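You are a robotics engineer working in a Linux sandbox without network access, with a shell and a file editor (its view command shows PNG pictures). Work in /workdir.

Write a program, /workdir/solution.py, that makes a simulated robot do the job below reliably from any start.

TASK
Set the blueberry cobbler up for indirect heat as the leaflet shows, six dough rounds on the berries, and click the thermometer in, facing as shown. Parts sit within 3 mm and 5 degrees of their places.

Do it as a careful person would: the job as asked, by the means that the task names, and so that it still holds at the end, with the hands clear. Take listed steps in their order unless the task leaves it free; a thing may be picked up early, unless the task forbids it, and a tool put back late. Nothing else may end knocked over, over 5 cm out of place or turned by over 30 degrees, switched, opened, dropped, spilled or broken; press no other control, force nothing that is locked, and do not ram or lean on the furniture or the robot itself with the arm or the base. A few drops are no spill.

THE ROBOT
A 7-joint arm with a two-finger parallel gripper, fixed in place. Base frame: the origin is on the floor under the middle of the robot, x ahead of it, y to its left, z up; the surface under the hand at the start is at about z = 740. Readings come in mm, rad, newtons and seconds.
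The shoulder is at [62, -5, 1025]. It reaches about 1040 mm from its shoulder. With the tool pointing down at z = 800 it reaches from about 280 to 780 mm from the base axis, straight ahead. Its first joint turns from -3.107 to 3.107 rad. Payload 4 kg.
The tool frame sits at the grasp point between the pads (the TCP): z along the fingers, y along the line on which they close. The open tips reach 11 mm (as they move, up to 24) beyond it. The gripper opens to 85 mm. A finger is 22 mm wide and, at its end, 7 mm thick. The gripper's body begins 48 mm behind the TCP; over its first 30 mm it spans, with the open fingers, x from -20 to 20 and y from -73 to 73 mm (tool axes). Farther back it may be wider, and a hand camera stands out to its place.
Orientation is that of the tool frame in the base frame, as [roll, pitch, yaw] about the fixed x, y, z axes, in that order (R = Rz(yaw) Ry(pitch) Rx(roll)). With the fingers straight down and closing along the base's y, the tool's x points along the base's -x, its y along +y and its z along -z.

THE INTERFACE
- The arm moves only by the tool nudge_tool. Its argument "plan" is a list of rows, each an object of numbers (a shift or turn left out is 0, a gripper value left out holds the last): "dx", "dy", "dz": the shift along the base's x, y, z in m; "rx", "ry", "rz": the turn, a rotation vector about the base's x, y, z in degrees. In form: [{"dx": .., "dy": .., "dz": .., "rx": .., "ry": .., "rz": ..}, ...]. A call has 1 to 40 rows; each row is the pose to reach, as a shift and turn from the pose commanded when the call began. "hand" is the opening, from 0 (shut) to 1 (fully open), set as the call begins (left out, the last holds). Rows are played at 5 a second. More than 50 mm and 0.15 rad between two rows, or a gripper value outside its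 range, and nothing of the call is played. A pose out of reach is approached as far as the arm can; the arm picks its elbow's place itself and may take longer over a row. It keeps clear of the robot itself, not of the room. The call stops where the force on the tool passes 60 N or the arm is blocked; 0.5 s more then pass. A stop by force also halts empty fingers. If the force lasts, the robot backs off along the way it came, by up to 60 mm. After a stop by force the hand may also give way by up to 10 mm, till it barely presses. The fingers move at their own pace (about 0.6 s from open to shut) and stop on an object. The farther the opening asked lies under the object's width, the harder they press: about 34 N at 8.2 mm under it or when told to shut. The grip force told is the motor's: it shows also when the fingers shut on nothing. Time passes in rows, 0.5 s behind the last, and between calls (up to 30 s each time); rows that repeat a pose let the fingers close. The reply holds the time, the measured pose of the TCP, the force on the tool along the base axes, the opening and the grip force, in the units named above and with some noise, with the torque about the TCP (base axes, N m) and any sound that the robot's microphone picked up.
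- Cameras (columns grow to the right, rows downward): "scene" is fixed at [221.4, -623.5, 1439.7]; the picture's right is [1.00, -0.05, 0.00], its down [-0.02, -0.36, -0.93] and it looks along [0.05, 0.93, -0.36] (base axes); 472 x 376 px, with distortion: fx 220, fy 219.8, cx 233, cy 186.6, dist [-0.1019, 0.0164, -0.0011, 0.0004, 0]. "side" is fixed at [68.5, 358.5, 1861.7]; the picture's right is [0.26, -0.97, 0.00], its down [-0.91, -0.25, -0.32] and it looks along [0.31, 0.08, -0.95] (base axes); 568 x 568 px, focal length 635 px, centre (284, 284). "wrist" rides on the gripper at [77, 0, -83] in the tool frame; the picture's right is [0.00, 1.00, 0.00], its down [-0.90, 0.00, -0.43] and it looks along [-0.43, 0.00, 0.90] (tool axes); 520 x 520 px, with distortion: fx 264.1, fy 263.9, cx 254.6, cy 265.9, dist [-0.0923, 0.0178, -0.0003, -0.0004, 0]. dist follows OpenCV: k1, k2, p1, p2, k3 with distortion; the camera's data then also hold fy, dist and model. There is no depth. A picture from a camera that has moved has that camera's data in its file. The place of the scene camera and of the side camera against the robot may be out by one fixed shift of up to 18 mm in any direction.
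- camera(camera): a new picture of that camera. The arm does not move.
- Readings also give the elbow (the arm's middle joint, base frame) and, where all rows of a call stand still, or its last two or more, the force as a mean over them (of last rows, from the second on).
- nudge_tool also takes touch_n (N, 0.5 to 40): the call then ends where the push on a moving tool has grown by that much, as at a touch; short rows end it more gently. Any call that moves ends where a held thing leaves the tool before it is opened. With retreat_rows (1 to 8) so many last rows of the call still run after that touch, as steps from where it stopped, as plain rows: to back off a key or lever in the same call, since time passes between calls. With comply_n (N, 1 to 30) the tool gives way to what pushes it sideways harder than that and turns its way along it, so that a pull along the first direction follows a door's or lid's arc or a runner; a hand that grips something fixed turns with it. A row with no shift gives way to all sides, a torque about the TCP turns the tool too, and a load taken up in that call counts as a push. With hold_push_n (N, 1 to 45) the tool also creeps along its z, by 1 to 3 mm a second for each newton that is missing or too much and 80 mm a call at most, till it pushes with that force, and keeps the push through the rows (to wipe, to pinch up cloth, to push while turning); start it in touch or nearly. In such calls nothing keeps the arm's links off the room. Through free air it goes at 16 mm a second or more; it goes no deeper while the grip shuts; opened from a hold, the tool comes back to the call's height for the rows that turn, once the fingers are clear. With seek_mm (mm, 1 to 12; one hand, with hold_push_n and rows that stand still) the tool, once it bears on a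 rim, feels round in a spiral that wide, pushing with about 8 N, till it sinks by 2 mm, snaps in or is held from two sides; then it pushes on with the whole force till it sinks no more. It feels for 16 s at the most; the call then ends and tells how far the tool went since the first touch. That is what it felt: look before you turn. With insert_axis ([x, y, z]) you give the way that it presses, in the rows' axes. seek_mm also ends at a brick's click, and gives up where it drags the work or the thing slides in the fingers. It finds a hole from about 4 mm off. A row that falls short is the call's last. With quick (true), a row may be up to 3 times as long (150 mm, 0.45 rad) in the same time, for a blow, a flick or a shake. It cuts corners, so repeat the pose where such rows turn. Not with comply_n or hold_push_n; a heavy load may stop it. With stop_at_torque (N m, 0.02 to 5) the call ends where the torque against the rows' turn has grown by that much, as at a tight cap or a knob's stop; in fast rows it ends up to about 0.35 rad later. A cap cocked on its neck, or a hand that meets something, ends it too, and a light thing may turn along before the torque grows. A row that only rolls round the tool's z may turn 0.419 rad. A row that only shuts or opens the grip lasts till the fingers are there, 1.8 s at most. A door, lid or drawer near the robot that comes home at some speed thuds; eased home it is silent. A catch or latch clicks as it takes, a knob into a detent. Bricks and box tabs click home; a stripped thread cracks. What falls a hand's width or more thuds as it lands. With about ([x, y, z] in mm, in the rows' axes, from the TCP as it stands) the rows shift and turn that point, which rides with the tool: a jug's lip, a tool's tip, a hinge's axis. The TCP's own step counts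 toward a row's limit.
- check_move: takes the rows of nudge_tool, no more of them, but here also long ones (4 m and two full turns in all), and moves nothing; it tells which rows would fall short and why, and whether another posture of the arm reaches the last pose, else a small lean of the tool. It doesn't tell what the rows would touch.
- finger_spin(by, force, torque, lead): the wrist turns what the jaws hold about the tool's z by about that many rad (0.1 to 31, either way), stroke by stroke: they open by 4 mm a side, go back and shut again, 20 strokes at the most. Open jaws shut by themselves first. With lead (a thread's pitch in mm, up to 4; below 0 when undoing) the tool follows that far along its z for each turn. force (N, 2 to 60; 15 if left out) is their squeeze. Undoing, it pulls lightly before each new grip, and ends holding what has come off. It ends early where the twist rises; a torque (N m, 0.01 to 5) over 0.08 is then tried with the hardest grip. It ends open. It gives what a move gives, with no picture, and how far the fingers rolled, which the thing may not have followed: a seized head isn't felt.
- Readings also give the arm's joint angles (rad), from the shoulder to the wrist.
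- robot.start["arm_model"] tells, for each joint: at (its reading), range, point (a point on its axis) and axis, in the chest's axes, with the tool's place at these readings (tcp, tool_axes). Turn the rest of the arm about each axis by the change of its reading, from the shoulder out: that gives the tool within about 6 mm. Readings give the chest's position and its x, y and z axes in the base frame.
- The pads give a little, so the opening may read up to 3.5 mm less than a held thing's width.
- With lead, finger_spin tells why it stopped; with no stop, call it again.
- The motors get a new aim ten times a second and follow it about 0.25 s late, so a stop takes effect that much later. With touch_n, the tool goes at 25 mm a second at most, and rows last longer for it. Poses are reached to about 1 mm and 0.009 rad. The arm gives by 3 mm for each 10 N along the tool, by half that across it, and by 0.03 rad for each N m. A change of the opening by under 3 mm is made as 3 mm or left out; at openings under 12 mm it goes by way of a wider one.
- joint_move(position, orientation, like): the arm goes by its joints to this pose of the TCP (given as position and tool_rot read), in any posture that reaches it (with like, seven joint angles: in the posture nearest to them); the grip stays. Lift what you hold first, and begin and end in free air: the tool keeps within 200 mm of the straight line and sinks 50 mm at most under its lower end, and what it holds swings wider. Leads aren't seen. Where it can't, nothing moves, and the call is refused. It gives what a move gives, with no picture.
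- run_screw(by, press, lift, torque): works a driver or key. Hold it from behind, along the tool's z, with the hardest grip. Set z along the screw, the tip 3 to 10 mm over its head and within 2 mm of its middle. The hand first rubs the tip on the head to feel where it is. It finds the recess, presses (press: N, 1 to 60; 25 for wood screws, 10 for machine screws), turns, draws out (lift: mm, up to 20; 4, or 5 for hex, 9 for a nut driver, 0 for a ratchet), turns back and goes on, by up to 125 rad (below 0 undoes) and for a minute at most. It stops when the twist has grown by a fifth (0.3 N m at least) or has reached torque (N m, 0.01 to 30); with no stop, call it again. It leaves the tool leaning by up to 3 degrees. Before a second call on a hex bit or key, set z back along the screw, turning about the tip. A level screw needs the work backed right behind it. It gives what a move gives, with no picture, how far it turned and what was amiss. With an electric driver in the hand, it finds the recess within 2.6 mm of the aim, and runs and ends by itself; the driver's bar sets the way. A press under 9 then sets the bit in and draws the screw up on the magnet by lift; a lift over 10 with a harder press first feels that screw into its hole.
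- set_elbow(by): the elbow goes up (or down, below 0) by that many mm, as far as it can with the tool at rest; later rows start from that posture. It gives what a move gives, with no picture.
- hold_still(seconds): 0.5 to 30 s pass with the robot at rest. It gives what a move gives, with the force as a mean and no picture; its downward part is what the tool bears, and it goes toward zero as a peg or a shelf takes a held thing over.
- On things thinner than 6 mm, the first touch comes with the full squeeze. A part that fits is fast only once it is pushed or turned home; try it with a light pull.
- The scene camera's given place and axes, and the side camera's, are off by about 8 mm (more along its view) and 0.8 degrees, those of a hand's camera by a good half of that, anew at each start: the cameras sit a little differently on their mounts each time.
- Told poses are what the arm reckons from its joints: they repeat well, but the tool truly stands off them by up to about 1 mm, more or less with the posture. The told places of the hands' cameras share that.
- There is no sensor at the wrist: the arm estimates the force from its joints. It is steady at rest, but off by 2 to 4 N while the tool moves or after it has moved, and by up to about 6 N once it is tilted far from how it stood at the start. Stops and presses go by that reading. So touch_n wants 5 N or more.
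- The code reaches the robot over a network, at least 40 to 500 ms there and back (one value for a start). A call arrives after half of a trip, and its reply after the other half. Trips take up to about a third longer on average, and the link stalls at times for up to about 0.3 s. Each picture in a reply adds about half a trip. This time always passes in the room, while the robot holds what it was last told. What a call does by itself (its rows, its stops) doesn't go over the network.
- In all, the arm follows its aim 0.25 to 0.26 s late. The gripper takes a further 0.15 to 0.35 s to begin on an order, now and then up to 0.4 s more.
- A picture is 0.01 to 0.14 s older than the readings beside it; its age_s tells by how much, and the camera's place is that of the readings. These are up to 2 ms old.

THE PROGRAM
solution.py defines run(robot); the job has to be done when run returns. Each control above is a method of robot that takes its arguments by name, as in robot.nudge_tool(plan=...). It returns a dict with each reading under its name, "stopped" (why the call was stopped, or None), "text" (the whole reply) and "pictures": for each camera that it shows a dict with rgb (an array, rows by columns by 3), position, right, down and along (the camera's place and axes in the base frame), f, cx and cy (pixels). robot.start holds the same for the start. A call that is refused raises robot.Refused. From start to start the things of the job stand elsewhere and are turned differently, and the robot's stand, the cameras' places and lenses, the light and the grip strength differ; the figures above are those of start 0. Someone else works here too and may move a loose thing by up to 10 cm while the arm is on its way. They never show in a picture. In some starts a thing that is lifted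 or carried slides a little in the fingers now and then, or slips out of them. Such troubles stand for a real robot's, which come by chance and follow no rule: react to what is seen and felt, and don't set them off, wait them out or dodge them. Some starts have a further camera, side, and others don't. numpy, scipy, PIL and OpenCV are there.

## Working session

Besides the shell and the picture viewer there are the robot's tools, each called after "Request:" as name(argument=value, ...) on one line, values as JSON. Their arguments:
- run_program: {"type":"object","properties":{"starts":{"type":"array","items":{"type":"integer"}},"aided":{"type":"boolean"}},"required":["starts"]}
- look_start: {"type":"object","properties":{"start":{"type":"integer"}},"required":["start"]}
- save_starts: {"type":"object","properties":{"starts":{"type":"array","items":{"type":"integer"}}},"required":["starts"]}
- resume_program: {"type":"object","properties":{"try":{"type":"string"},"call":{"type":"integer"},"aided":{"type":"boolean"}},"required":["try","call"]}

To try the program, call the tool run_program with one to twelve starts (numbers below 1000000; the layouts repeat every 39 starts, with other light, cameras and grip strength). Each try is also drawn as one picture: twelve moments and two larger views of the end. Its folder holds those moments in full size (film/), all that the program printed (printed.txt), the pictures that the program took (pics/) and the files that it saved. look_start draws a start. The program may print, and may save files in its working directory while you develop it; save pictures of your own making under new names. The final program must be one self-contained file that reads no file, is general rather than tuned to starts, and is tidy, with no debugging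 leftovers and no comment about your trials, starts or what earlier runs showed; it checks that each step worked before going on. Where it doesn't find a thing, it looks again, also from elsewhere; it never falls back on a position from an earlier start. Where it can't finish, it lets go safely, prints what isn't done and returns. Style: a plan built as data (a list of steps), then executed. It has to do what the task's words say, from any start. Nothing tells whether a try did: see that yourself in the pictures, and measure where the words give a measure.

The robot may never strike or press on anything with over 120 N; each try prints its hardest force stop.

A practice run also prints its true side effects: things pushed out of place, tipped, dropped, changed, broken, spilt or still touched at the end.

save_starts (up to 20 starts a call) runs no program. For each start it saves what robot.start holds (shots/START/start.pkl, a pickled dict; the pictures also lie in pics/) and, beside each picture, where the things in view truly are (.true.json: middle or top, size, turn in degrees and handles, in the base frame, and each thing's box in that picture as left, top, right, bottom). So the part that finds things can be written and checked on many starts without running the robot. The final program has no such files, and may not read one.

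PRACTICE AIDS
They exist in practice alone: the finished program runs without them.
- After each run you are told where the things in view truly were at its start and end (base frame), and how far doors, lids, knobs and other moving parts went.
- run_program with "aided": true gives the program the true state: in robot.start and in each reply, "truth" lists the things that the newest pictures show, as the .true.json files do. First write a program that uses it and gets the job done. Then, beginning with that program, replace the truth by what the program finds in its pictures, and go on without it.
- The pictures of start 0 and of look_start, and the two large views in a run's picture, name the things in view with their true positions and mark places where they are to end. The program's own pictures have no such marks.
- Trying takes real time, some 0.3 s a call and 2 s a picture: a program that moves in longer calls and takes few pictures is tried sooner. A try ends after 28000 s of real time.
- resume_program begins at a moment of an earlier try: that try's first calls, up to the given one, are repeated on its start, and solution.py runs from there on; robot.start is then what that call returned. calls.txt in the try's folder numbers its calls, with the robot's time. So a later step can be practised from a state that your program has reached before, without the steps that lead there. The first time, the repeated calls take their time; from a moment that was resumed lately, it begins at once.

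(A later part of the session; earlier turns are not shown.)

View /workdir/dev/v2.png

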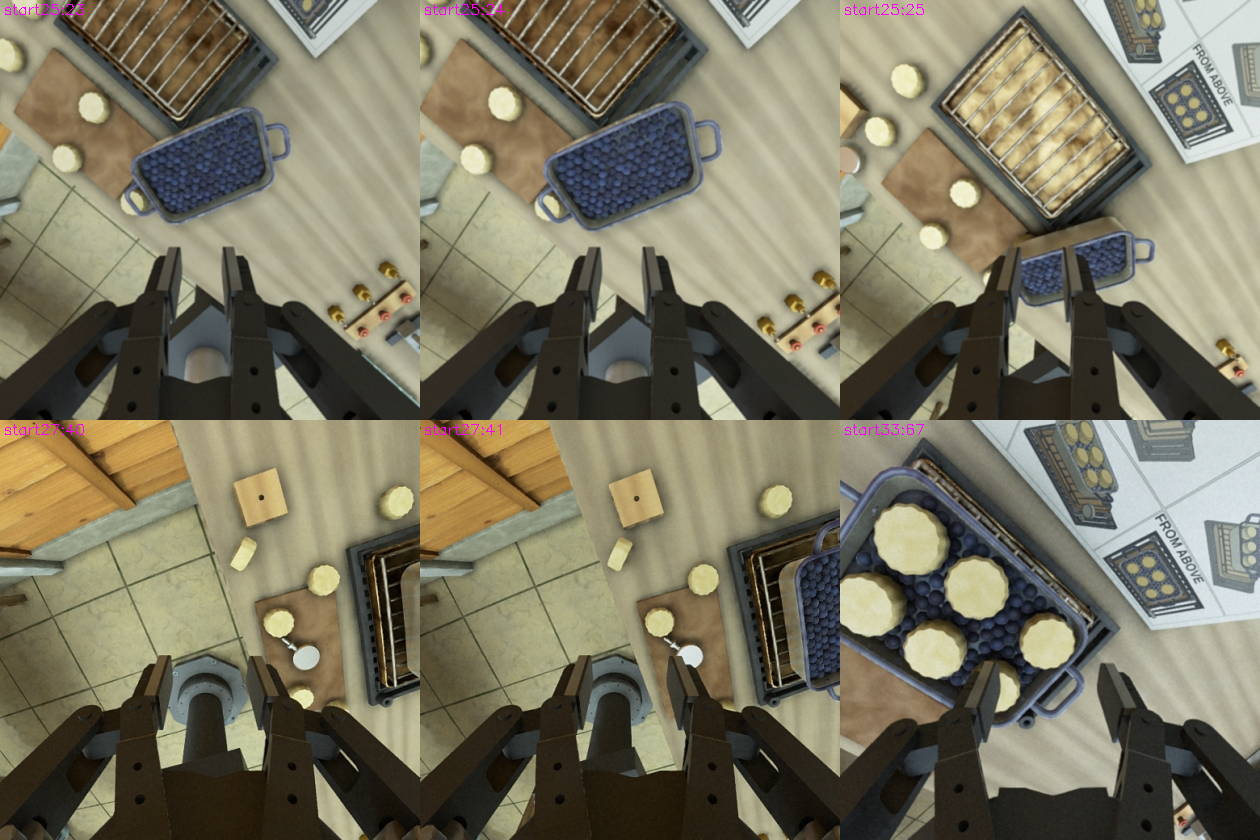

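```bash
cd /workdir && ls && wc -l src/*.py && grep -c . dev/t51.out; grep TROUBLE dev/t51.out | cut -c1-200
```

```text
build.py
dev
pics
runs
shots
solution.py
src
start0
  162 src/p1_geometry.py
  438 src/p2_vision.py
   46 src/p2z_calib.py
   86 src/p3_room.py
   77 src/p4_arm.py
  103 src/p5_parts.py
  199 src/p6_looking.py
  472 src/p7_job.py
   42 src/p8_plan.py
 1625 total
42
3 aside th55:1.1 TROUBLE there is no way to take the thermometer at [ 207. -586.  757.] r 604 yaw-bearing -90 room 60
20 TROUBLE there is no way to take the trivet at [ 754. -279.  740.] r 748 yaw-bearing -170 room 55
34 aside th45J40:1.1 TROUBLE there is no way to take the thermometer at [591. 110. 757.] r 542 yaw-bearing -90 room 60
```

```bash
cd /workdir && cat src/p1_geometry.py src/p2_vision.py
```

```text
"""Sets the blueberry cobbler up for indirect heat, as the leaflet shows.

Lengths are in mm and angles in degrees (joint angles in rad). A pose is a 4 x 4 matrix in the base frame.
"""
import re
from collections import namedtuple
from contextlib import suppress
from functools import lru_cache
from itertools import cycle, product
from operator import itemgetter

import cv2
import numpy as np
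from scipy import fft
from scipy.optimize import least_squares
from scipy.spatial.transform import Rotation


# ---------------------------------------------------------------------------------------------------- geometry

def vec(*values):
    return np.array(values, float)


UP = vec(0, 0, 1)


def unit(v):
    return v / (np.linalg.norm(v, axis=-1, keepdims=True) + 1e-12)


def wrap(angle):
    return (angle + 180) % 360 - 180


def both_ways(angle):
    """The short and the long way round to turn by an angle."""
    return wrap(angle), wrap(angle) - 360 * np.sign(wrap(angle))


def heading(v):
    return np.degrees(np.arctan2(v[1], v[0]))


def shift(x=0., y=0., z=0.):
    pose = np.eye(4)
    pose[:3, 3] = x, y, z
    return pose


def turn(axis, angle):
    """A turn about "x", "y", "z" or a vector."""
    axis = np.eye(3)["xyz".index(axis)] if isinstance(axis, str) else unit(axis)
    pose = np.eye(4)
    pose[:3, :3] = cv2.Rodrigues(axis * np.radians(angle))[0]
    return pose


def twist(step):
    """The pose made of a shift (three values) and a rotation vector in degrees (three more)."""
    pose = shift(*step[:3])
    pose[:3, :3] = cv2.Rodrigues(np.radians(step[3:]))[0]
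    return pose


def about(point, pose):
    """The motion `pose`, carried out about `point`."""
    return shift(*point) @ pose @ shift(*-point)


def inverse(pose):
    return np.linalg.inv(pose)


def apply(pose, points):
    return np.asarray(points, float) @ pose[:3, :3].T + pose[:3, 3]


def place(pose):
    return pose[:3, 3]


def yaw(pose):
    return heading(pose[:3, 0])


def tilt(pose):
    return np.degrees(np.arccos(np.clip(pose[2, 2], -1, 1)))


def level(pose):
    return shift(*place(pose)) @ turn("z", yaw(pose))


def rotation_between(a, b):
    """The rotation vector, in degrees about the base's axes, that turns pose a to pose b."""
    return Rotation.from_matrix(b[:3, :3] @ a[:3, :3].T).as_rotvec(degrees=True)


def gap(a, b):
    """Distance and angle between two poses."""
    return np.linalg.norm(place(a) - place(b)), np.linalg.norm(rotation_between(a, b))


def blend(a, b, share):
    pose = twist(np.r_[0, 0, 0, rotation_between(a, b) * share]) @ a
    pose[:3, 3] = place(a) + (place(b) - place(a)) * share
    return pose


# ---------------------------------------------------------------------------------------------------- the robot

SHOULDER = vec(60, 0, 1024.8)
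UPPER_ARM, FOREARM, WRIST_TO_TCP = 420.8, 314.3, 309.5
FULL_OPENING = 85.
CAMERA_TILT = 25.5
CAMERA = shift(77, 0, -83) @ turn("y", -CAMERA_TILT) @ turn("z", 90)


def bearing(point):
    return heading(point - SHOULDER)


def joints_for(tool):
    """The joint angles for a tool pose, with the elbow straight up."""
    w = place(tool) - WRIST_TO_TCP * tool[:3, 2] - SHOULDER
    q1 = np.arctan2(w[1], w[0])
    q4 = np.arccos(np.clip((w @ w - UPPER_ARM ** 2 - FOREARM ** 2) / (2 * UPPER_ARM * FOREARM), -1, 1))
    q2 = np.arctan2(np.hypot(w[0], w[1]), w[2]) - np.arctan2(FOREARM * np.sin(q4), UPPER_ARM + FOREARM * np.cos(q4))
    m = (turn("z", np.degrees(q1)) @ turn("y", np.degrees(q2 + q4))).T @ tool @ turn("z", 180)
    return vec(q1, q2, 0, q4, -np.arctan2(m[1, 2], m[0, 2]), np.arccos(np.clip(m[2, 2], -1, 1)),
               -np.arctan2(m[2, 1], -m[2, 0]))


def tool_at(joints):
    q = np.degrees(joints)
    return (shift(*SHOULDER) @ turn("z", q[0]) @ turn("y", q[1]) @ shift(z=UPPER_ARM) @ turn("z", -q[2])
            @ turn("y", q[3]) @ shift(z=FOREARM) @ turn("z", -q[4]) @ turn("y", q[5]) @ turn("z", 180 - q[6])
            @ shift(z=WRIST_TO_TCP))


def ease(tool):
    """How far, in rad, the arm stays from the ends of its comfortable range at this pose. Below 0: out of reach."""
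    q = joints_for(tool)
    return min(q[3] - .4, 2.45 - q[3], 2.0 - abs(q[4]), q[5] - .2, 1.98 - q[5], 2.8 - abs(q[6]))


def hand(towards, lean=0.):
    """The tool pointing down with its camera on the side `towards`, the fingers leaning that way by `lean`."""
    return turn("z", towards) @ turn("y", -lean) @ turn("x", 180)


def fingertip(opening):
    """How far the fingertips reach beyond the TCP."""
    return 10.3 + 57.15 * (np.sqrt(1 - ((opening / 2 - 5) / 57.15) ** 2) - .755)


def finger_sections(opening):
    """Cross-sections of a finger and its linkage: z, half the width in x, inner y and outer y."""
    y, z = opening / 2, fingertip(opening)
    return np.array([(z, 11, y, y + 7), (z - 3.6, 11, y, y + 7), (z - 10, 11, y, y + 13.5), (z - 32, 11, y, y + 14),
                     (z - 38, 14, y, y + 17), (z - 56, 14, y - 4, y + 31), (-62, 20, 0, y / 2 + 52), (-78, 20, 0, 45)])


# ---------------------------------------------------------------------------------------------------- pictures

def warmth(rgb):
    return 250 * (rgb[..., :1] - rgb[..., 2:]) / (rgb.sum(-1, keepdims=True) + 40)


CUES = {
    "dark": lambda rgb: -rgb.mean(-1, keepdims=True),
    "bright": lambda rgb: rgb[..., :2].mean(-1, keepdims=True),
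    "steel": lambda rgb: 2 * rgb[..., 2:],
    "dough": lambda rgb: rgb @ np.float32([[-.8], [2.1], [-.9]]),
    "warm": warmth,
    "blue": lambda rgb: -warmth(rgb),
    "any": lambda rgb: rgb / 3 ** .5,
}


def sample(image, pixels):
    """The picture's values at any array of pixel places; channels make the last axis."""
    flat = pixels.reshape(-1, pixels.shape[-2], 2).astype(np.float32)
    values = cv2.remap(image, flat, None, cv2.INTER_LINEAR, borderMode=cv2.BORDER_REPLICATE)
    return values.reshape(*pixels.shape[:-1], -1)


class Shot:
    """A picture of the wrist camera. `mount` is how the camera truly sits, against its told pose."""

    def __init__(self, picture, opening, mount):
        self.rgb = np.asarray(picture["rgb"], np.float32)
        self.focal = vec(picture["f"], picture.get("fy", picture["f"]))
        self.centre = vec(picture["cx"], picture["cy"])
        self.distortion = vec(*picture.get("dist", np.zeros(5)))
        self.told = shift(*picture["position"])
        self.told[:3, :3] = Rotation.from_matrix(np.c_[picture["right"], picture["down"], picture["along"]]).as_matrix()
        self.tool = self.told @ inverse(CAMERA)
        self.opening = opening
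        self.slopes = {}
        self.seat(mount)

    def seat(self, mount):
        """Takes on the camera's mount (None while unknown) and masks the hand out."""
        self.pose = self.told if mount is None else self.told @ mount
        self.eye = place(self.pose)
        self.free = np.zeros(self.rgb.shape[:2], np.uint8)
        self.free[5:-5, 5:-5] = 1
        rim = 56 if mount is None else 9
        blocks = [[(x, y, z) for x in (-24, 24) for y in (-40, 40) for z in (-48, -70)]]
        sections = finger_sections(self.opening)[:-1]
        for side in (-1, 1):
            for pair in zip(sections, sections[1:]):
                blocks.append([(x * half, side * y, z) for z, half, *ys in pair for y in ys for x in (-1, 1)])
        for block in blocks:
            hull = cv2.convexHull(self.project(apply(self.tool, block)).astype(np.int32))
            cv2.fillConvexPoly(self.free, hull, 0)
            cv2.polylines(self.free, [hull], True, 0, rim)

    def project(self, points):
        c = (points - self.eye) @ self.pose[:3, :3]
        x, y = (c[..., i] / np.maximum(c[..., 2], 1) for i in (0, 1))
        k1, k2, p1, p2, k3 = self.distortion
        r2 = np.minimum(x * x + y * y, 4)
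        g = 1 + r2 * (k1 + r2 * (k2 + r2 * k3))
        return self.centre + self.focal * np.stack([x * g + 2 * p1 * x * y + p2 * (r2 + 2 * x * x),
                                                    y * g + 2 * p2 * x * y + p1 * (r2 + 2 * y * y)], -1)

    def rays(self, pixels):
        """The lines of sight through pixels, in the camera's axes."""
        flat = ((pixels - self.centre) / self.focal).reshape(-1, 1, 2)
        ideal = cv2.undistortPointsIter(flat, np.eye(3), self.distortion, None, None, (3, 30, 1e-9))[:, 0]
        return unit(np.c_[ideal, np.ones(len(ideal))])

    def shows(self, pixels):
        column, row = (np.clip(pixels[..., i], 0, self.free.shape[1 - i] - 1).astype(int) for i in (0, 1))
        return self.free[row, column] > 0

    def colours(self, points):
        """The colours of those of the points that are in view."""
        pixels = self.project(points)
        return sample(self.rgb, pixels)[self.shows(pixels)]

    def slope(self, cue, pixels, normals):
        """How steeply the cue falls along `normals`; for "any", how steeply the colour changes."""
        if cue not in self.slopes:
            image = cv2.GaussianBlur(CUES[cue](self.rgb), (0, 0), .6)
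            self.slopes[cue] = [cv2.Sobel(image, cv2.CV_32F, *order, scale=-1 / 8) for order in ((1, 0), (0, 1))]
        fall = sum(sample(self.slopes[cue][i], pixels) * normals[:, None, i, None] for i in (0, 1))
        return np.linalg.norm(fall, axis=-1) if cue == "any" else fall[..., 0]


# ---------------------------------------------------------------------------------------------------- shapes

# Points along a part's edges, each with the edge's direction and the way outwards, in which the `cue` falls. A `rib`
# of that half-width falls on both sides. The edge is only seen where the line of sight, outwards over upwards, has
# a slope within `view`.
Edges = namedtuple("Edges", "points along outward cue rib view")
Shape = namedtuple("Shape", "name edges size symmetry")
ALWAYS, FROM_INSIDE = (-np.inf, np.inf), (-np.inf, 0)


def line(a, b, cue, rib=0., view=ALWAYS, spacing=6.):
    a, b = vec(*a), vec(*b)
    count = max(2, int(np.linalg.norm(b - a) / spacing))
    along = np.tile(unit(b - a), (count, 1))
    points = a + (b - a) * ((np.arange(count) + .5) / count)[:, None]
    return Edges(points, along, unit(np.cross(along, UP)), cue, rib, view)


def arc(centre, radius, cue, rib=0., view=ALWAYS, span=(0, 360), spacing=2.):
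    count = max(2, int(np.radians(span[1] - span[0]) * radius / spacing))
    angle = np.radians(span[0] + (span[1] - span[0]) * (np.arange(count) + .5) / count)
    outward = np.c_[np.cos(angle), np.sin(angle), 0 * angle]
    return Edges(vec(*centre) + radius * outward, np.cross(UP, outward), outward, cue, rib, view)


def join(*pieces):
    return Edges(*(np.vstack([piece[i] for piece in pieces]) for i in range(3)), *pieces[0][3:])


def outline(a, b, z, corner, *style):
    """A rectangle of half-sizes a and b with round corners."""
    pieces = []
    for k, (x, y) in enumerate([(a, b), (b, a)] * 2):
        quarter = turn("z", 90 * k)
        pieces.append(line(*apply(quarter, [(x, corner - y, z), (x, y - corner, z)]), *style, spacing=4.))
        if corner:
            middle = apply(quarter, (x - corner, y - corner, z))
            pieces.append(arc(middle, corner, *style, span=(90 * k, 90 * k + 90), spacing=4.))
    return join(*pieces)


GRATE_TOP, SOCKET_TOP = 18., 34.
SOCKET_PLACE = vec(130.5, -78, SOCKET_TOP)
GRATE = Shape("grate", [
    outline(145.7, 95.9, 16.6, 0, "dark", 0, FROM_INSIDE),
    join(*[line((x, -62, 17.6), (x, 62, 17.6), "steel", 4.5, spacing=12.) for x in np.arange(-6, 7) * 20.1]),
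], (146, 96, 26), 180)
SOCKET = Shape("socket", [arc((0, 0, 0), 10.3, "any", spacing=1.5), arc((0, 0, -2.2), 3.3, "dark", spacing=.8)],
               (11, 11, 0), 0)
SHIELD = Shape("heat shield", [
    outline(112.2, 77.2, 19.6, 9, "warm", 0, FROM_INSIDE),
    outline(113.5, 78.5, 19.8, 10, "bright", 1.1),
], (115, 80, 20), 180)
TRIVET = Shape("trivet", [
    outline(107, 72, 25.2, 0, "any", 1.4),
    join(*[line((x, -66, 28.2), (x, 66, 28.2), "any", 1.3, spacing=8.) for x in np.arange(-4, 5) * 22]),
], (110, 75, 30), 180)
DISH = Shape("dish", [
    outline(91, 62.7, 48.7, 21, "blue", 2.6),
    join(*[line((x, -14, 46), (x, 14, 46), "blue", 4., spacing=4.) for x in (-121, 121)],
         *[line((97 * s, y, 46), (110 * s, y, 46), "blue", 4., spacing=4.) for s in (-1, 1) for y in (-24, 24)]),
], (127, 65, 52), 180)
ROUND = Shape("dough round", [
    arc((0, 0, 19.8), 20.75, "dough", 0, (-np.inf, -.2)),
    arc((0, 0, 12), 22.3, "dough", 0, (-.2, .12)),
    arc((0, 0, 2.8), 21.15, "dough", 0, (.12, np.inf)),
    arc((0, 0, 20.1), 19.6, "bright", 0, (.15, np.inf)),
], (22, 22, 20), 0)
HELD_ROUND = ROUND._replace(edges=[
    arc((0, 0, z), radius, cue, span=(side - 45, side + 45), spacing=1.)
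    for z, radius, cue, side in ((20.1, 19.9, "bright", 0), (2.8, 21.5, "any", 0), (19.8, 20.5, "any", 180))])
ROUND_FROM_AFAR = ROUND._replace(edges=[arc((0, 0, 19.5), 21, "dough")])
DIAL = Shape("dial", [arc((0, 0, 7), 21.3, "any")], (23, 23, 7), 0)
STEM = [line((25, 0, 0), (34, 0, 0), "any", 3.8, spacing=.7), line((42, 0, 0), (51, 0, 0), "any", 2.8, spacing=.7),
        join(*[line((38, 4.5 * s, 1), (38, 7.5 * s, 1), "any", 2.3, spacing=.5) for s in (-1, 1)])]
THERMOMETER = Shape("thermometer", DIAL.edges + STEM, (54, 23, 7), 360)
COLLAR = [join(*[line(*[(x, 8 * side * np.sin(b), 8 * np.cos(b)) for b in (a, a + .2)], "any")
                 for side in (-1, 1) for a in np.arange(*span, .2)]) for x, span in ((39.5, (.4, 1.3)), (34.5, (1.9, 2.6)))]
TIP = join(*[line((52.5, 2.5 * side, 0), (55.3, .3 * side, 0), "any", spacing=.4) for side in (-1, 1)])
HELD_THERMOMETER = THERMOMETER._replace(edges=[arc((0, 0, 7), 21, "any", spacing=4.), *STEM[:2], *COLLAR, TIP])
BOARD = Shape("board", [outline(115, 65, 7.5, 0, "warm")], (115, 65, 8), 180)
BLOCK = Shape("block", [outline(30, 30, 22, 0, "any"), arc((0, 0, 22), 4, "dark", spacing=1.5)], (30, 30, 22), 90)
SHEET = [(-210, 0, 0), (210, 0, 0), (210, 135, 265), (-210, 135, 265)]
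LEAFLET = Shape("leaflet", [line(SHEET[i], SHEET[(i + 1) % 4], "steel", spacing=12.) for i in range(4)],
                (210, 30, 265), 360)
LEAFLET_FOOT = LEAFLET._replace(edges=LEAFLET.edges[:1])


# ---------------------------------------------------------------------------------------------------- finding things

# `support` is the share of the edge in view that the pictures bear out, `doubt` the worst error to expect of the place.
Sighting = namedtuple("Sighting", "pose support doubt")
Match = namedtuple("Match", "shot points normals found weight")

FLAT = vec(30, 30, .01, .01, .01, 15)
LEVEL = vec(30, 30, 10, .01, .01, 15)
LOOSE = vec(30, 30, 10, 15, 15, 15)
NO_SPIN = vec(1, 1, 1, 1, 1, .001)


def hidden(eye, points, blockers):
    """Which of the points lie behind the top of one of the blockers, given as (pose, size)."""
    behind = np.zeros(len(points), bool)
    for pose, (a, b, top) in blockers:
        start, ends = apply(inverse(pose), eye), apply(inverse(pose), points)
        share = (top - start[2]) / np.minimum(ends[:, 2] - start[2], -1e-6)
        cross = start + (ends - start) * share[:, None]
        behind |= (share < 1) & (abs(cross[:, 0]) < a + 2) & (abs(cross[:, 1]) < b + 2)
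    return behind


def match_edges(shot, edges, pose, reach, blockers=()):
    """Looks for each edge point in the picture, up to `reach` pixels to either side of where it should be."""
    points, along, outward = apply(pose, edges.points), edges.along @ pose[:3, :3].T, edges.outward @ pose[:3, :3].T
    pixels = shot.project(points)
    way = unit(shot.project(points + along) - pixels)
    normals = np.c_[way[:, 1], -way[:, 0]]
    normals *= np.where(((shot.project(points + outward) - pixels) * normals).sum(1) < 0, -1, 1)[:, None]
    across = unit(np.cross(along, points - shot.eye))
    half = abs(((shot.project(points + edges.rib * across) - pixels) * normals).sum(1))[:, None]
    seen = shot.shows(pixels + normals * (half + 1)) & shot.shows(pixels - normals * (half + 1))
    seen &= ~hidden(shot.eye, points, blockers)
    sight = shot.eye - points
    slant = (sight * outward).sum(1) / np.maximum(sight @ pose[:3, 2], 1e-6)
    seen &= (edges.view[0] < slant) & (slant < edges.view[1])
    if not seen.any():
        return None
    pixels, normals, half = pixels[seen], normals[seen], half[seen]
    steps = np.arange(-reach - .5, reach + .6, .5)
    strength = shot.slope(edges.cue, pixels[:, None] + normals[:, None] * (steps + half)[..., None], normals)
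    if edges.rib:
        other = shot.slope(edges.cue, pixels[:, None] + normals[:, None] * (steps - half)[..., None], -normals)
        strength = (np.sqrt(np.maximum(strength, 0) + 1) + np.sqrt(np.maximum(other, 0) + 1)) ** 2 / 4 - 1
    peaks = (strength[:, 1:-1] >= strength[:, :-2]) & (strength[:, 1:-1] > strength[:, 2:])
    best = np.argmax(peaks * strength[:, 1:-1] / (1 + (steps[1:-1] / reach) ** 2), 1)
    rows = np.arange(len(best))
    left, top, right = (strength[rows, best + k] for k in range(3))
    offset = steps[best + 1] + np.clip(.25 * (left - right) / np.minimum(left - 2 * top + right, -1e-6), -.5, .5)
    weight = peaks[rows, best] * np.clip((top - 1.5) / 3, 0, 1)
    return Match(shot, edges.points[seen], normals, (pixels * normals).sum(1) + offset, weight)


def misses(matches, pose):
    return np.concatenate([(m.shot.project(apply(pose, m.points)) * m.normals).sum(1) - m.found for m in matches])


def fit(shape, shots, guess, freedom=FLAT, reach=6., blockers=(), pivot=None):
    """Moves a shape from `guess` onto its edges in the pictures. `freedom` tells how far it may be off: three shifts
    and three turns, in its own frame or that of the `pivot`."""
    pivot = guess if pivot is None else pivot
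    rest = inverse(pivot) @ guess
    step = np.zeros(6)
    while True:
        pose = pivot @ twist(step) @ rest
        matches = [match_edges(shot, edges, pose, reach, blockers) for shot in shots for edges in shape.edges]
        matches = [m for m in matches if m is not None]
        if not matches:
            return Sighting(guess, 0., np.inf)
        weight = np.concatenate([m.weight for m in matches])
        miss = misses(matches, pose)
        slopes = np.stack([misses(matches, pivot @ twist(step + .05 * e) @ rest) - miss for e in np.eye(6)], 1) / .05
        change = np.zeros(6)
        for _ in range(4):
            trust = weight / (1 + ((miss + slopes @ change) / (reach / 3.5)) ** 2) ** 2
            normal = slopes.T * trust @ slopes + np.diag(freedom ** -2.)
            change = -np.linalg.solve(normal, slopes.T @ (trust * miss) + step / freedom ** 2)
        step += change
        if reach <= 2:
            support = np.mean(weight * (abs(miss + slopes @ change) < 1))
            doubt = np.sqrt(np.linalg.eigvalsh(np.linalg.inv(normal)[:3, :3]).max())
            return Sighting(pivot @ twist(step) @ rest, support, doubt)
        reach *= .8


def plan_view(shots, cue, centre, extent, cell):
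    """The direction of the cue's edges, as complex numbers, on a level grid about `centre`."""
    ticks = np.arange(-extent, extent, cell)
    grid = centre + np.stack([*np.meshgrid(ticks, ticks), np.zeros((len(ticks),) * 2)], -1)
    total, weights = 0, 1e-9
    for shot in shots:
        pixels = shot.project(grid)
        image = cv2.GaussianBlur(sample(cv2.GaussianBlur(CUES[cue](shot.rgb), (0, 0), .6), pixels), (0, 0), .6)
        fall = -(cv2.Sobel(image, cv2.CV_32F, 1, 0) + 1j * cv2.Sobel(image, cv2.CV_32F, 0, 1)) / 8
        if cue == "any":
            fall = (fall ** 2).sum(-1)
        sharpness = (shot.eye[2] - centre[2]) * 300 ** 2 / np.linalg.norm(grid - shot.eye, axis=-1) ** 3
        weight = shot.shows(pixels) * sharpness ** 2
        total = total + weight * fall / (abs(fall) + (16 if cue == "any" else 4))
        weights = weights + weight
    return total / weights


def search(shape, shots, centre, radius, count, taken=()):
    """The likeliest level poses of a shape whose origin lies within `radius` of `centre`, at its height, and not in
    one of the `taken` places, given as (pose, size)."""
    cell = 3. if max(shape.size) > 80 else 2.
    extent = radius + np.hypot(*shape.size[:2]) + 10
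    top = centre + UP * shape.edges[0].points[0, 2]
    views = {cue: plan_view(shots, cue, top, extent, cell) for cue in {edges.cue for edges in shape.edges}}
    side = len(next(iter(views.values())))
    size = (fft.next_fast_len(side),) * 2
    spectra = {cue: fft.fft2(view.astype(np.complex64), size) for cue, view in views.items()}
    best, angles = np.full((side, side), -1.), np.zeros((side, side))
    for angle in np.arange(0, max(shape.symmetry, 1), 1.2 * np.degrees(cell / np.hypot(*shape.size[:2])) * 1.5):
        product = 0
        for edges in shape.edges:
            spin = np.exp(1j * np.radians(angle))
            points, outward = (spin * (v[:, 0] + 1j * v[:, 1]) for v in (edges.points, edges.outward))
            template = np.zeros(size, np.complex64)
            for way in (outward, -outward) if edges.rib else (outward,):
                cells = (points + edges.rib * way) / cell
                index = np.round(cells.imag).astype(int), np.round(cells.real).astype(int)
                np.add.at(template, index, (way ** 2 if edges.cue == "any" else way) / (2 if edges.rib else 1))
            product = product + spectra[edges.cue] * np.conj(fft.fft2(template))
        score = fft.ifft2(product).real[:side, :side]
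        angles[score > best] = angle
        best = np.maximum(best, score)
    x, y = np.meshgrid(*[np.arange(side) * cell - extent] * 2)
    best[np.hypot(x, y) > radius] = -1
    for pose, size in taken:
        local = apply(inverse(pose), centre + np.stack([x, y, 0 * x], -1))
        best[(abs(local[..., :2]) < vec(*size[:2]) + min(shape.size[:2]) / 2).all(-1)] = -1
    poses = []
    for _ in range(count):
        at = np.unravel_index(best.argmax(), best.shape)
        if best[at] <= 0:
            break
        poses.append(shift(*centre + (x[at], y[at], 0)) @ turn("z", angles[at]))
        best[np.hypot(x - x[at], y - y[at]) < 15] = -1
    return poses


def best_shots(shots, shape, pose, count):
    """The shots that show a shape at this pose largest and most complete."""
    points = apply(pose, shape.edges[0].points)

    def worth(shot):
        sight = shot.eye - place(pose)
        return shot.shows(shot.project(points)).mean() ** 3 * sight[2] / np.linalg.norm(sight) ** 3
    return sorted(shots, key=worth, reverse=True)[:count]


def best_fit(shape, shots, guesses, *how):
    return max((fit(shape, shots, guess, *how) for guess in guesses), key=lambda sighting: sighting.support,
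               default=Sighting(None, 0., np.inf))


def fit_grate(shape, shots, centre, radius, freedom):
    """Finds the grate near `centre`. A fit may catch on the next bar or the frame's inner edge, so it tries those."""
    best = best_fit(shape, shots, search(shape, shots, centre, radius, 4), freedom)
    while best.pose is not None:
        guesses = [best.pose @ shift(x, y) for x, y in product((-20, 0, 20), (-10, 0, 10)) if x or y]
        other = best_fit(shape, shots, guesses, freedom)
        if other.support < best.support + .02:
            break
        best = other
    return best


def fit_round(shots, guess):
    """Fits a round. One that doesn't fit well at once may lean on something, in any direction."""
    best = fit(ROUND, shots, guess, LOOSE * NO_SPIN)
    if not .4 < best.support < .85:
        return best
    upright = shift(*apply(best.pose, 12 * UP)) @ turn("z", yaw(guess))
    leans = [upright @ turn(turn("z", angle)[:3, 0], 20) @ shift(z=-12) for angle in range(0, 360, 40)]
    leaning = best_fit(ROUND, shots, leans, LOOSE * NO_SPIN, 4.)
    return leaning if leaning.support > best.support + .02 else best


def top_colours(shot, pose, height, radius):
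    rings = [arc((0, 0, height), radius * share, "any", spacing=1.).points for share in (.25, .5, .75, 1)]
    return shot.colours(apply(pose, np.vstack(rings)))


def is_dough(shot, pose):
    """Whether the top is pale yellow, or as nearly so as it can look where the picture is burnt out."""
    colours = top_colours(shot, pose, 20, 12)
    if not len(colours):
        return False
    red, green, blue = np.median(colours, 0)
    return green - blue > (2 if green > 253 else .05 * green) and red - green < .6 * (green - blue)


def shows_print(shot, pose):
    """Whether the thermometer's side that the pose calls its top is the printed one rather than the plain back."""
    grey = top_colours(shot, pose, 7, 16).mean(1)
    return np.percentile(abs(np.diff(grey)), 93) > .08 * np.median(grey)


def plain_discs(shot, radius, height):
    """Poses that a plain disc at about this height would have, if it were one of the smooth ovals in the picture."""
    image = cv2.GaussianBlur(shot.rgb, (0, 0), .8)
    rough = np.linalg.norm([cv2.Sobel(image, cv2.CV_32F, *order, scale=1 / 8) for order in ((1, 0), (0, 1))], axis=(0, 3))
    poses = []
    for limit in (2.5, 5):
        smooth = cv2.morphologyEx(np.uint8(rough < limit) * shot.free, cv2.MORPH_OPEN, np.ones((3, 3), np.uint8))
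        for contour in cv2.findContours(smooth, cv2.RETR_LIST, cv2.CHAIN_APPROX_NONE)[0]:
            if not 40 < len(contour) < 400:
                continue
            rays = shot.rays(contour[:, 0].astype(float)) @ shot.pose[:3, :3].T
            sight = unit(rays.mean(0))
            far = (height - shot.eye[2]) / sight[2]
            if not 0 < far < 600:
                continue
            u = unit(np.cross(sight, (1, 0, 0)))
            v = np.cross(sight, u)
            flat = far * rays / (rays @ sight)[:, None] @ np.c_[u, v]
            (x, y), axes, angle = cv2.fitEllipse(flat.astype(np.float32))
            aligned = np.exp(-1j * np.radians(angle)) * (flat - (x, y)) @ (1, 1j)
            ragged = np.std(2 * np.hypot(aligned.real / axes[0], aligned.imag / axes[1]))
            minor, major = vec(*axes) + 4 * far / shot.focal[0]
            if ragged > .08 or abs(major / 2 / radius - 1) > .15:
                continue
            aside = (u * np.cos(np.radians(angle)) + v * np.sin(np.radians(angle))) * np.sqrt(major ** 2 - minor ** 2)
            poses += [shift(*shot.eye + far * sight + x * u + y * v)
                      @ turn(np.cross(UP, normal), np.degrees(np.arccos(normal[2])))
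                      for normal in (unit(side * aside - minor * sight) for side in (-1, 1)) if normal[2] > .6]
    return poses


def aim_stem(shots, dial):
    """Turns a lying thermometer about its dial to where the stem shows best, and tells how well it shows."""
    poses = np.array([dial @ turn("z", a) @ turn("y", b) for a in range(0, 360, 3) for b in (-8, 0, 8)])
    if tilt(dial) > 22:
        poses = poses[poses[:, 2, 0] > .85 * np.sin(np.radians(tilt(dial)))]
    total = 0
    for shot in shots:
        contrasts = []
        for edges in STEM:
            points = edges.points @ poses[:, :3, :3].transpose(0, 2, 1) + poses[:, None, :3, 3]
            along = edges.along @ poses[:, :3, :3].transpose(0, 2, 1)
            aside = unit(np.cross(along, points - shot.eye)) * (edges.rib + 2.2)
            middle, left, right = (sample(shot.rgb, shot.project(points + k * aside)) for k in (0, 1, -1))
            ridge = np.maximum(((middle - left) * (middle - right)).sum(-1), 0) ** .5
            contrast = np.minimum(3 * ridge / ((middle + left + right).mean(-1) + 1), .6)
            contrasts.append((contrast * shot.shows(shot.project(points))).mean(1))
        total = total + np.mean(np.sqrt(contrasts), 0) ** 2 / len(shots)
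    return poses[total.argmax()], total.max()


def fit_thermometer(shots, guess):
    """Fits a lying thermometer: the dial first, then the stem."""
    dial = fit(DIAL, shots, guess, vec(10, 10, 5, 5, 5, .01), 5.)
    pose, stem = aim_stem(shots, dial.pose)
    whole = fit(THERMOMETER, shots, pose, vec(10, 10, 5, 2, 2, 5), 3.)
    return whole._replace(support=(dial.support + whole.support) / 2 * min(stem / .25, 1))
```

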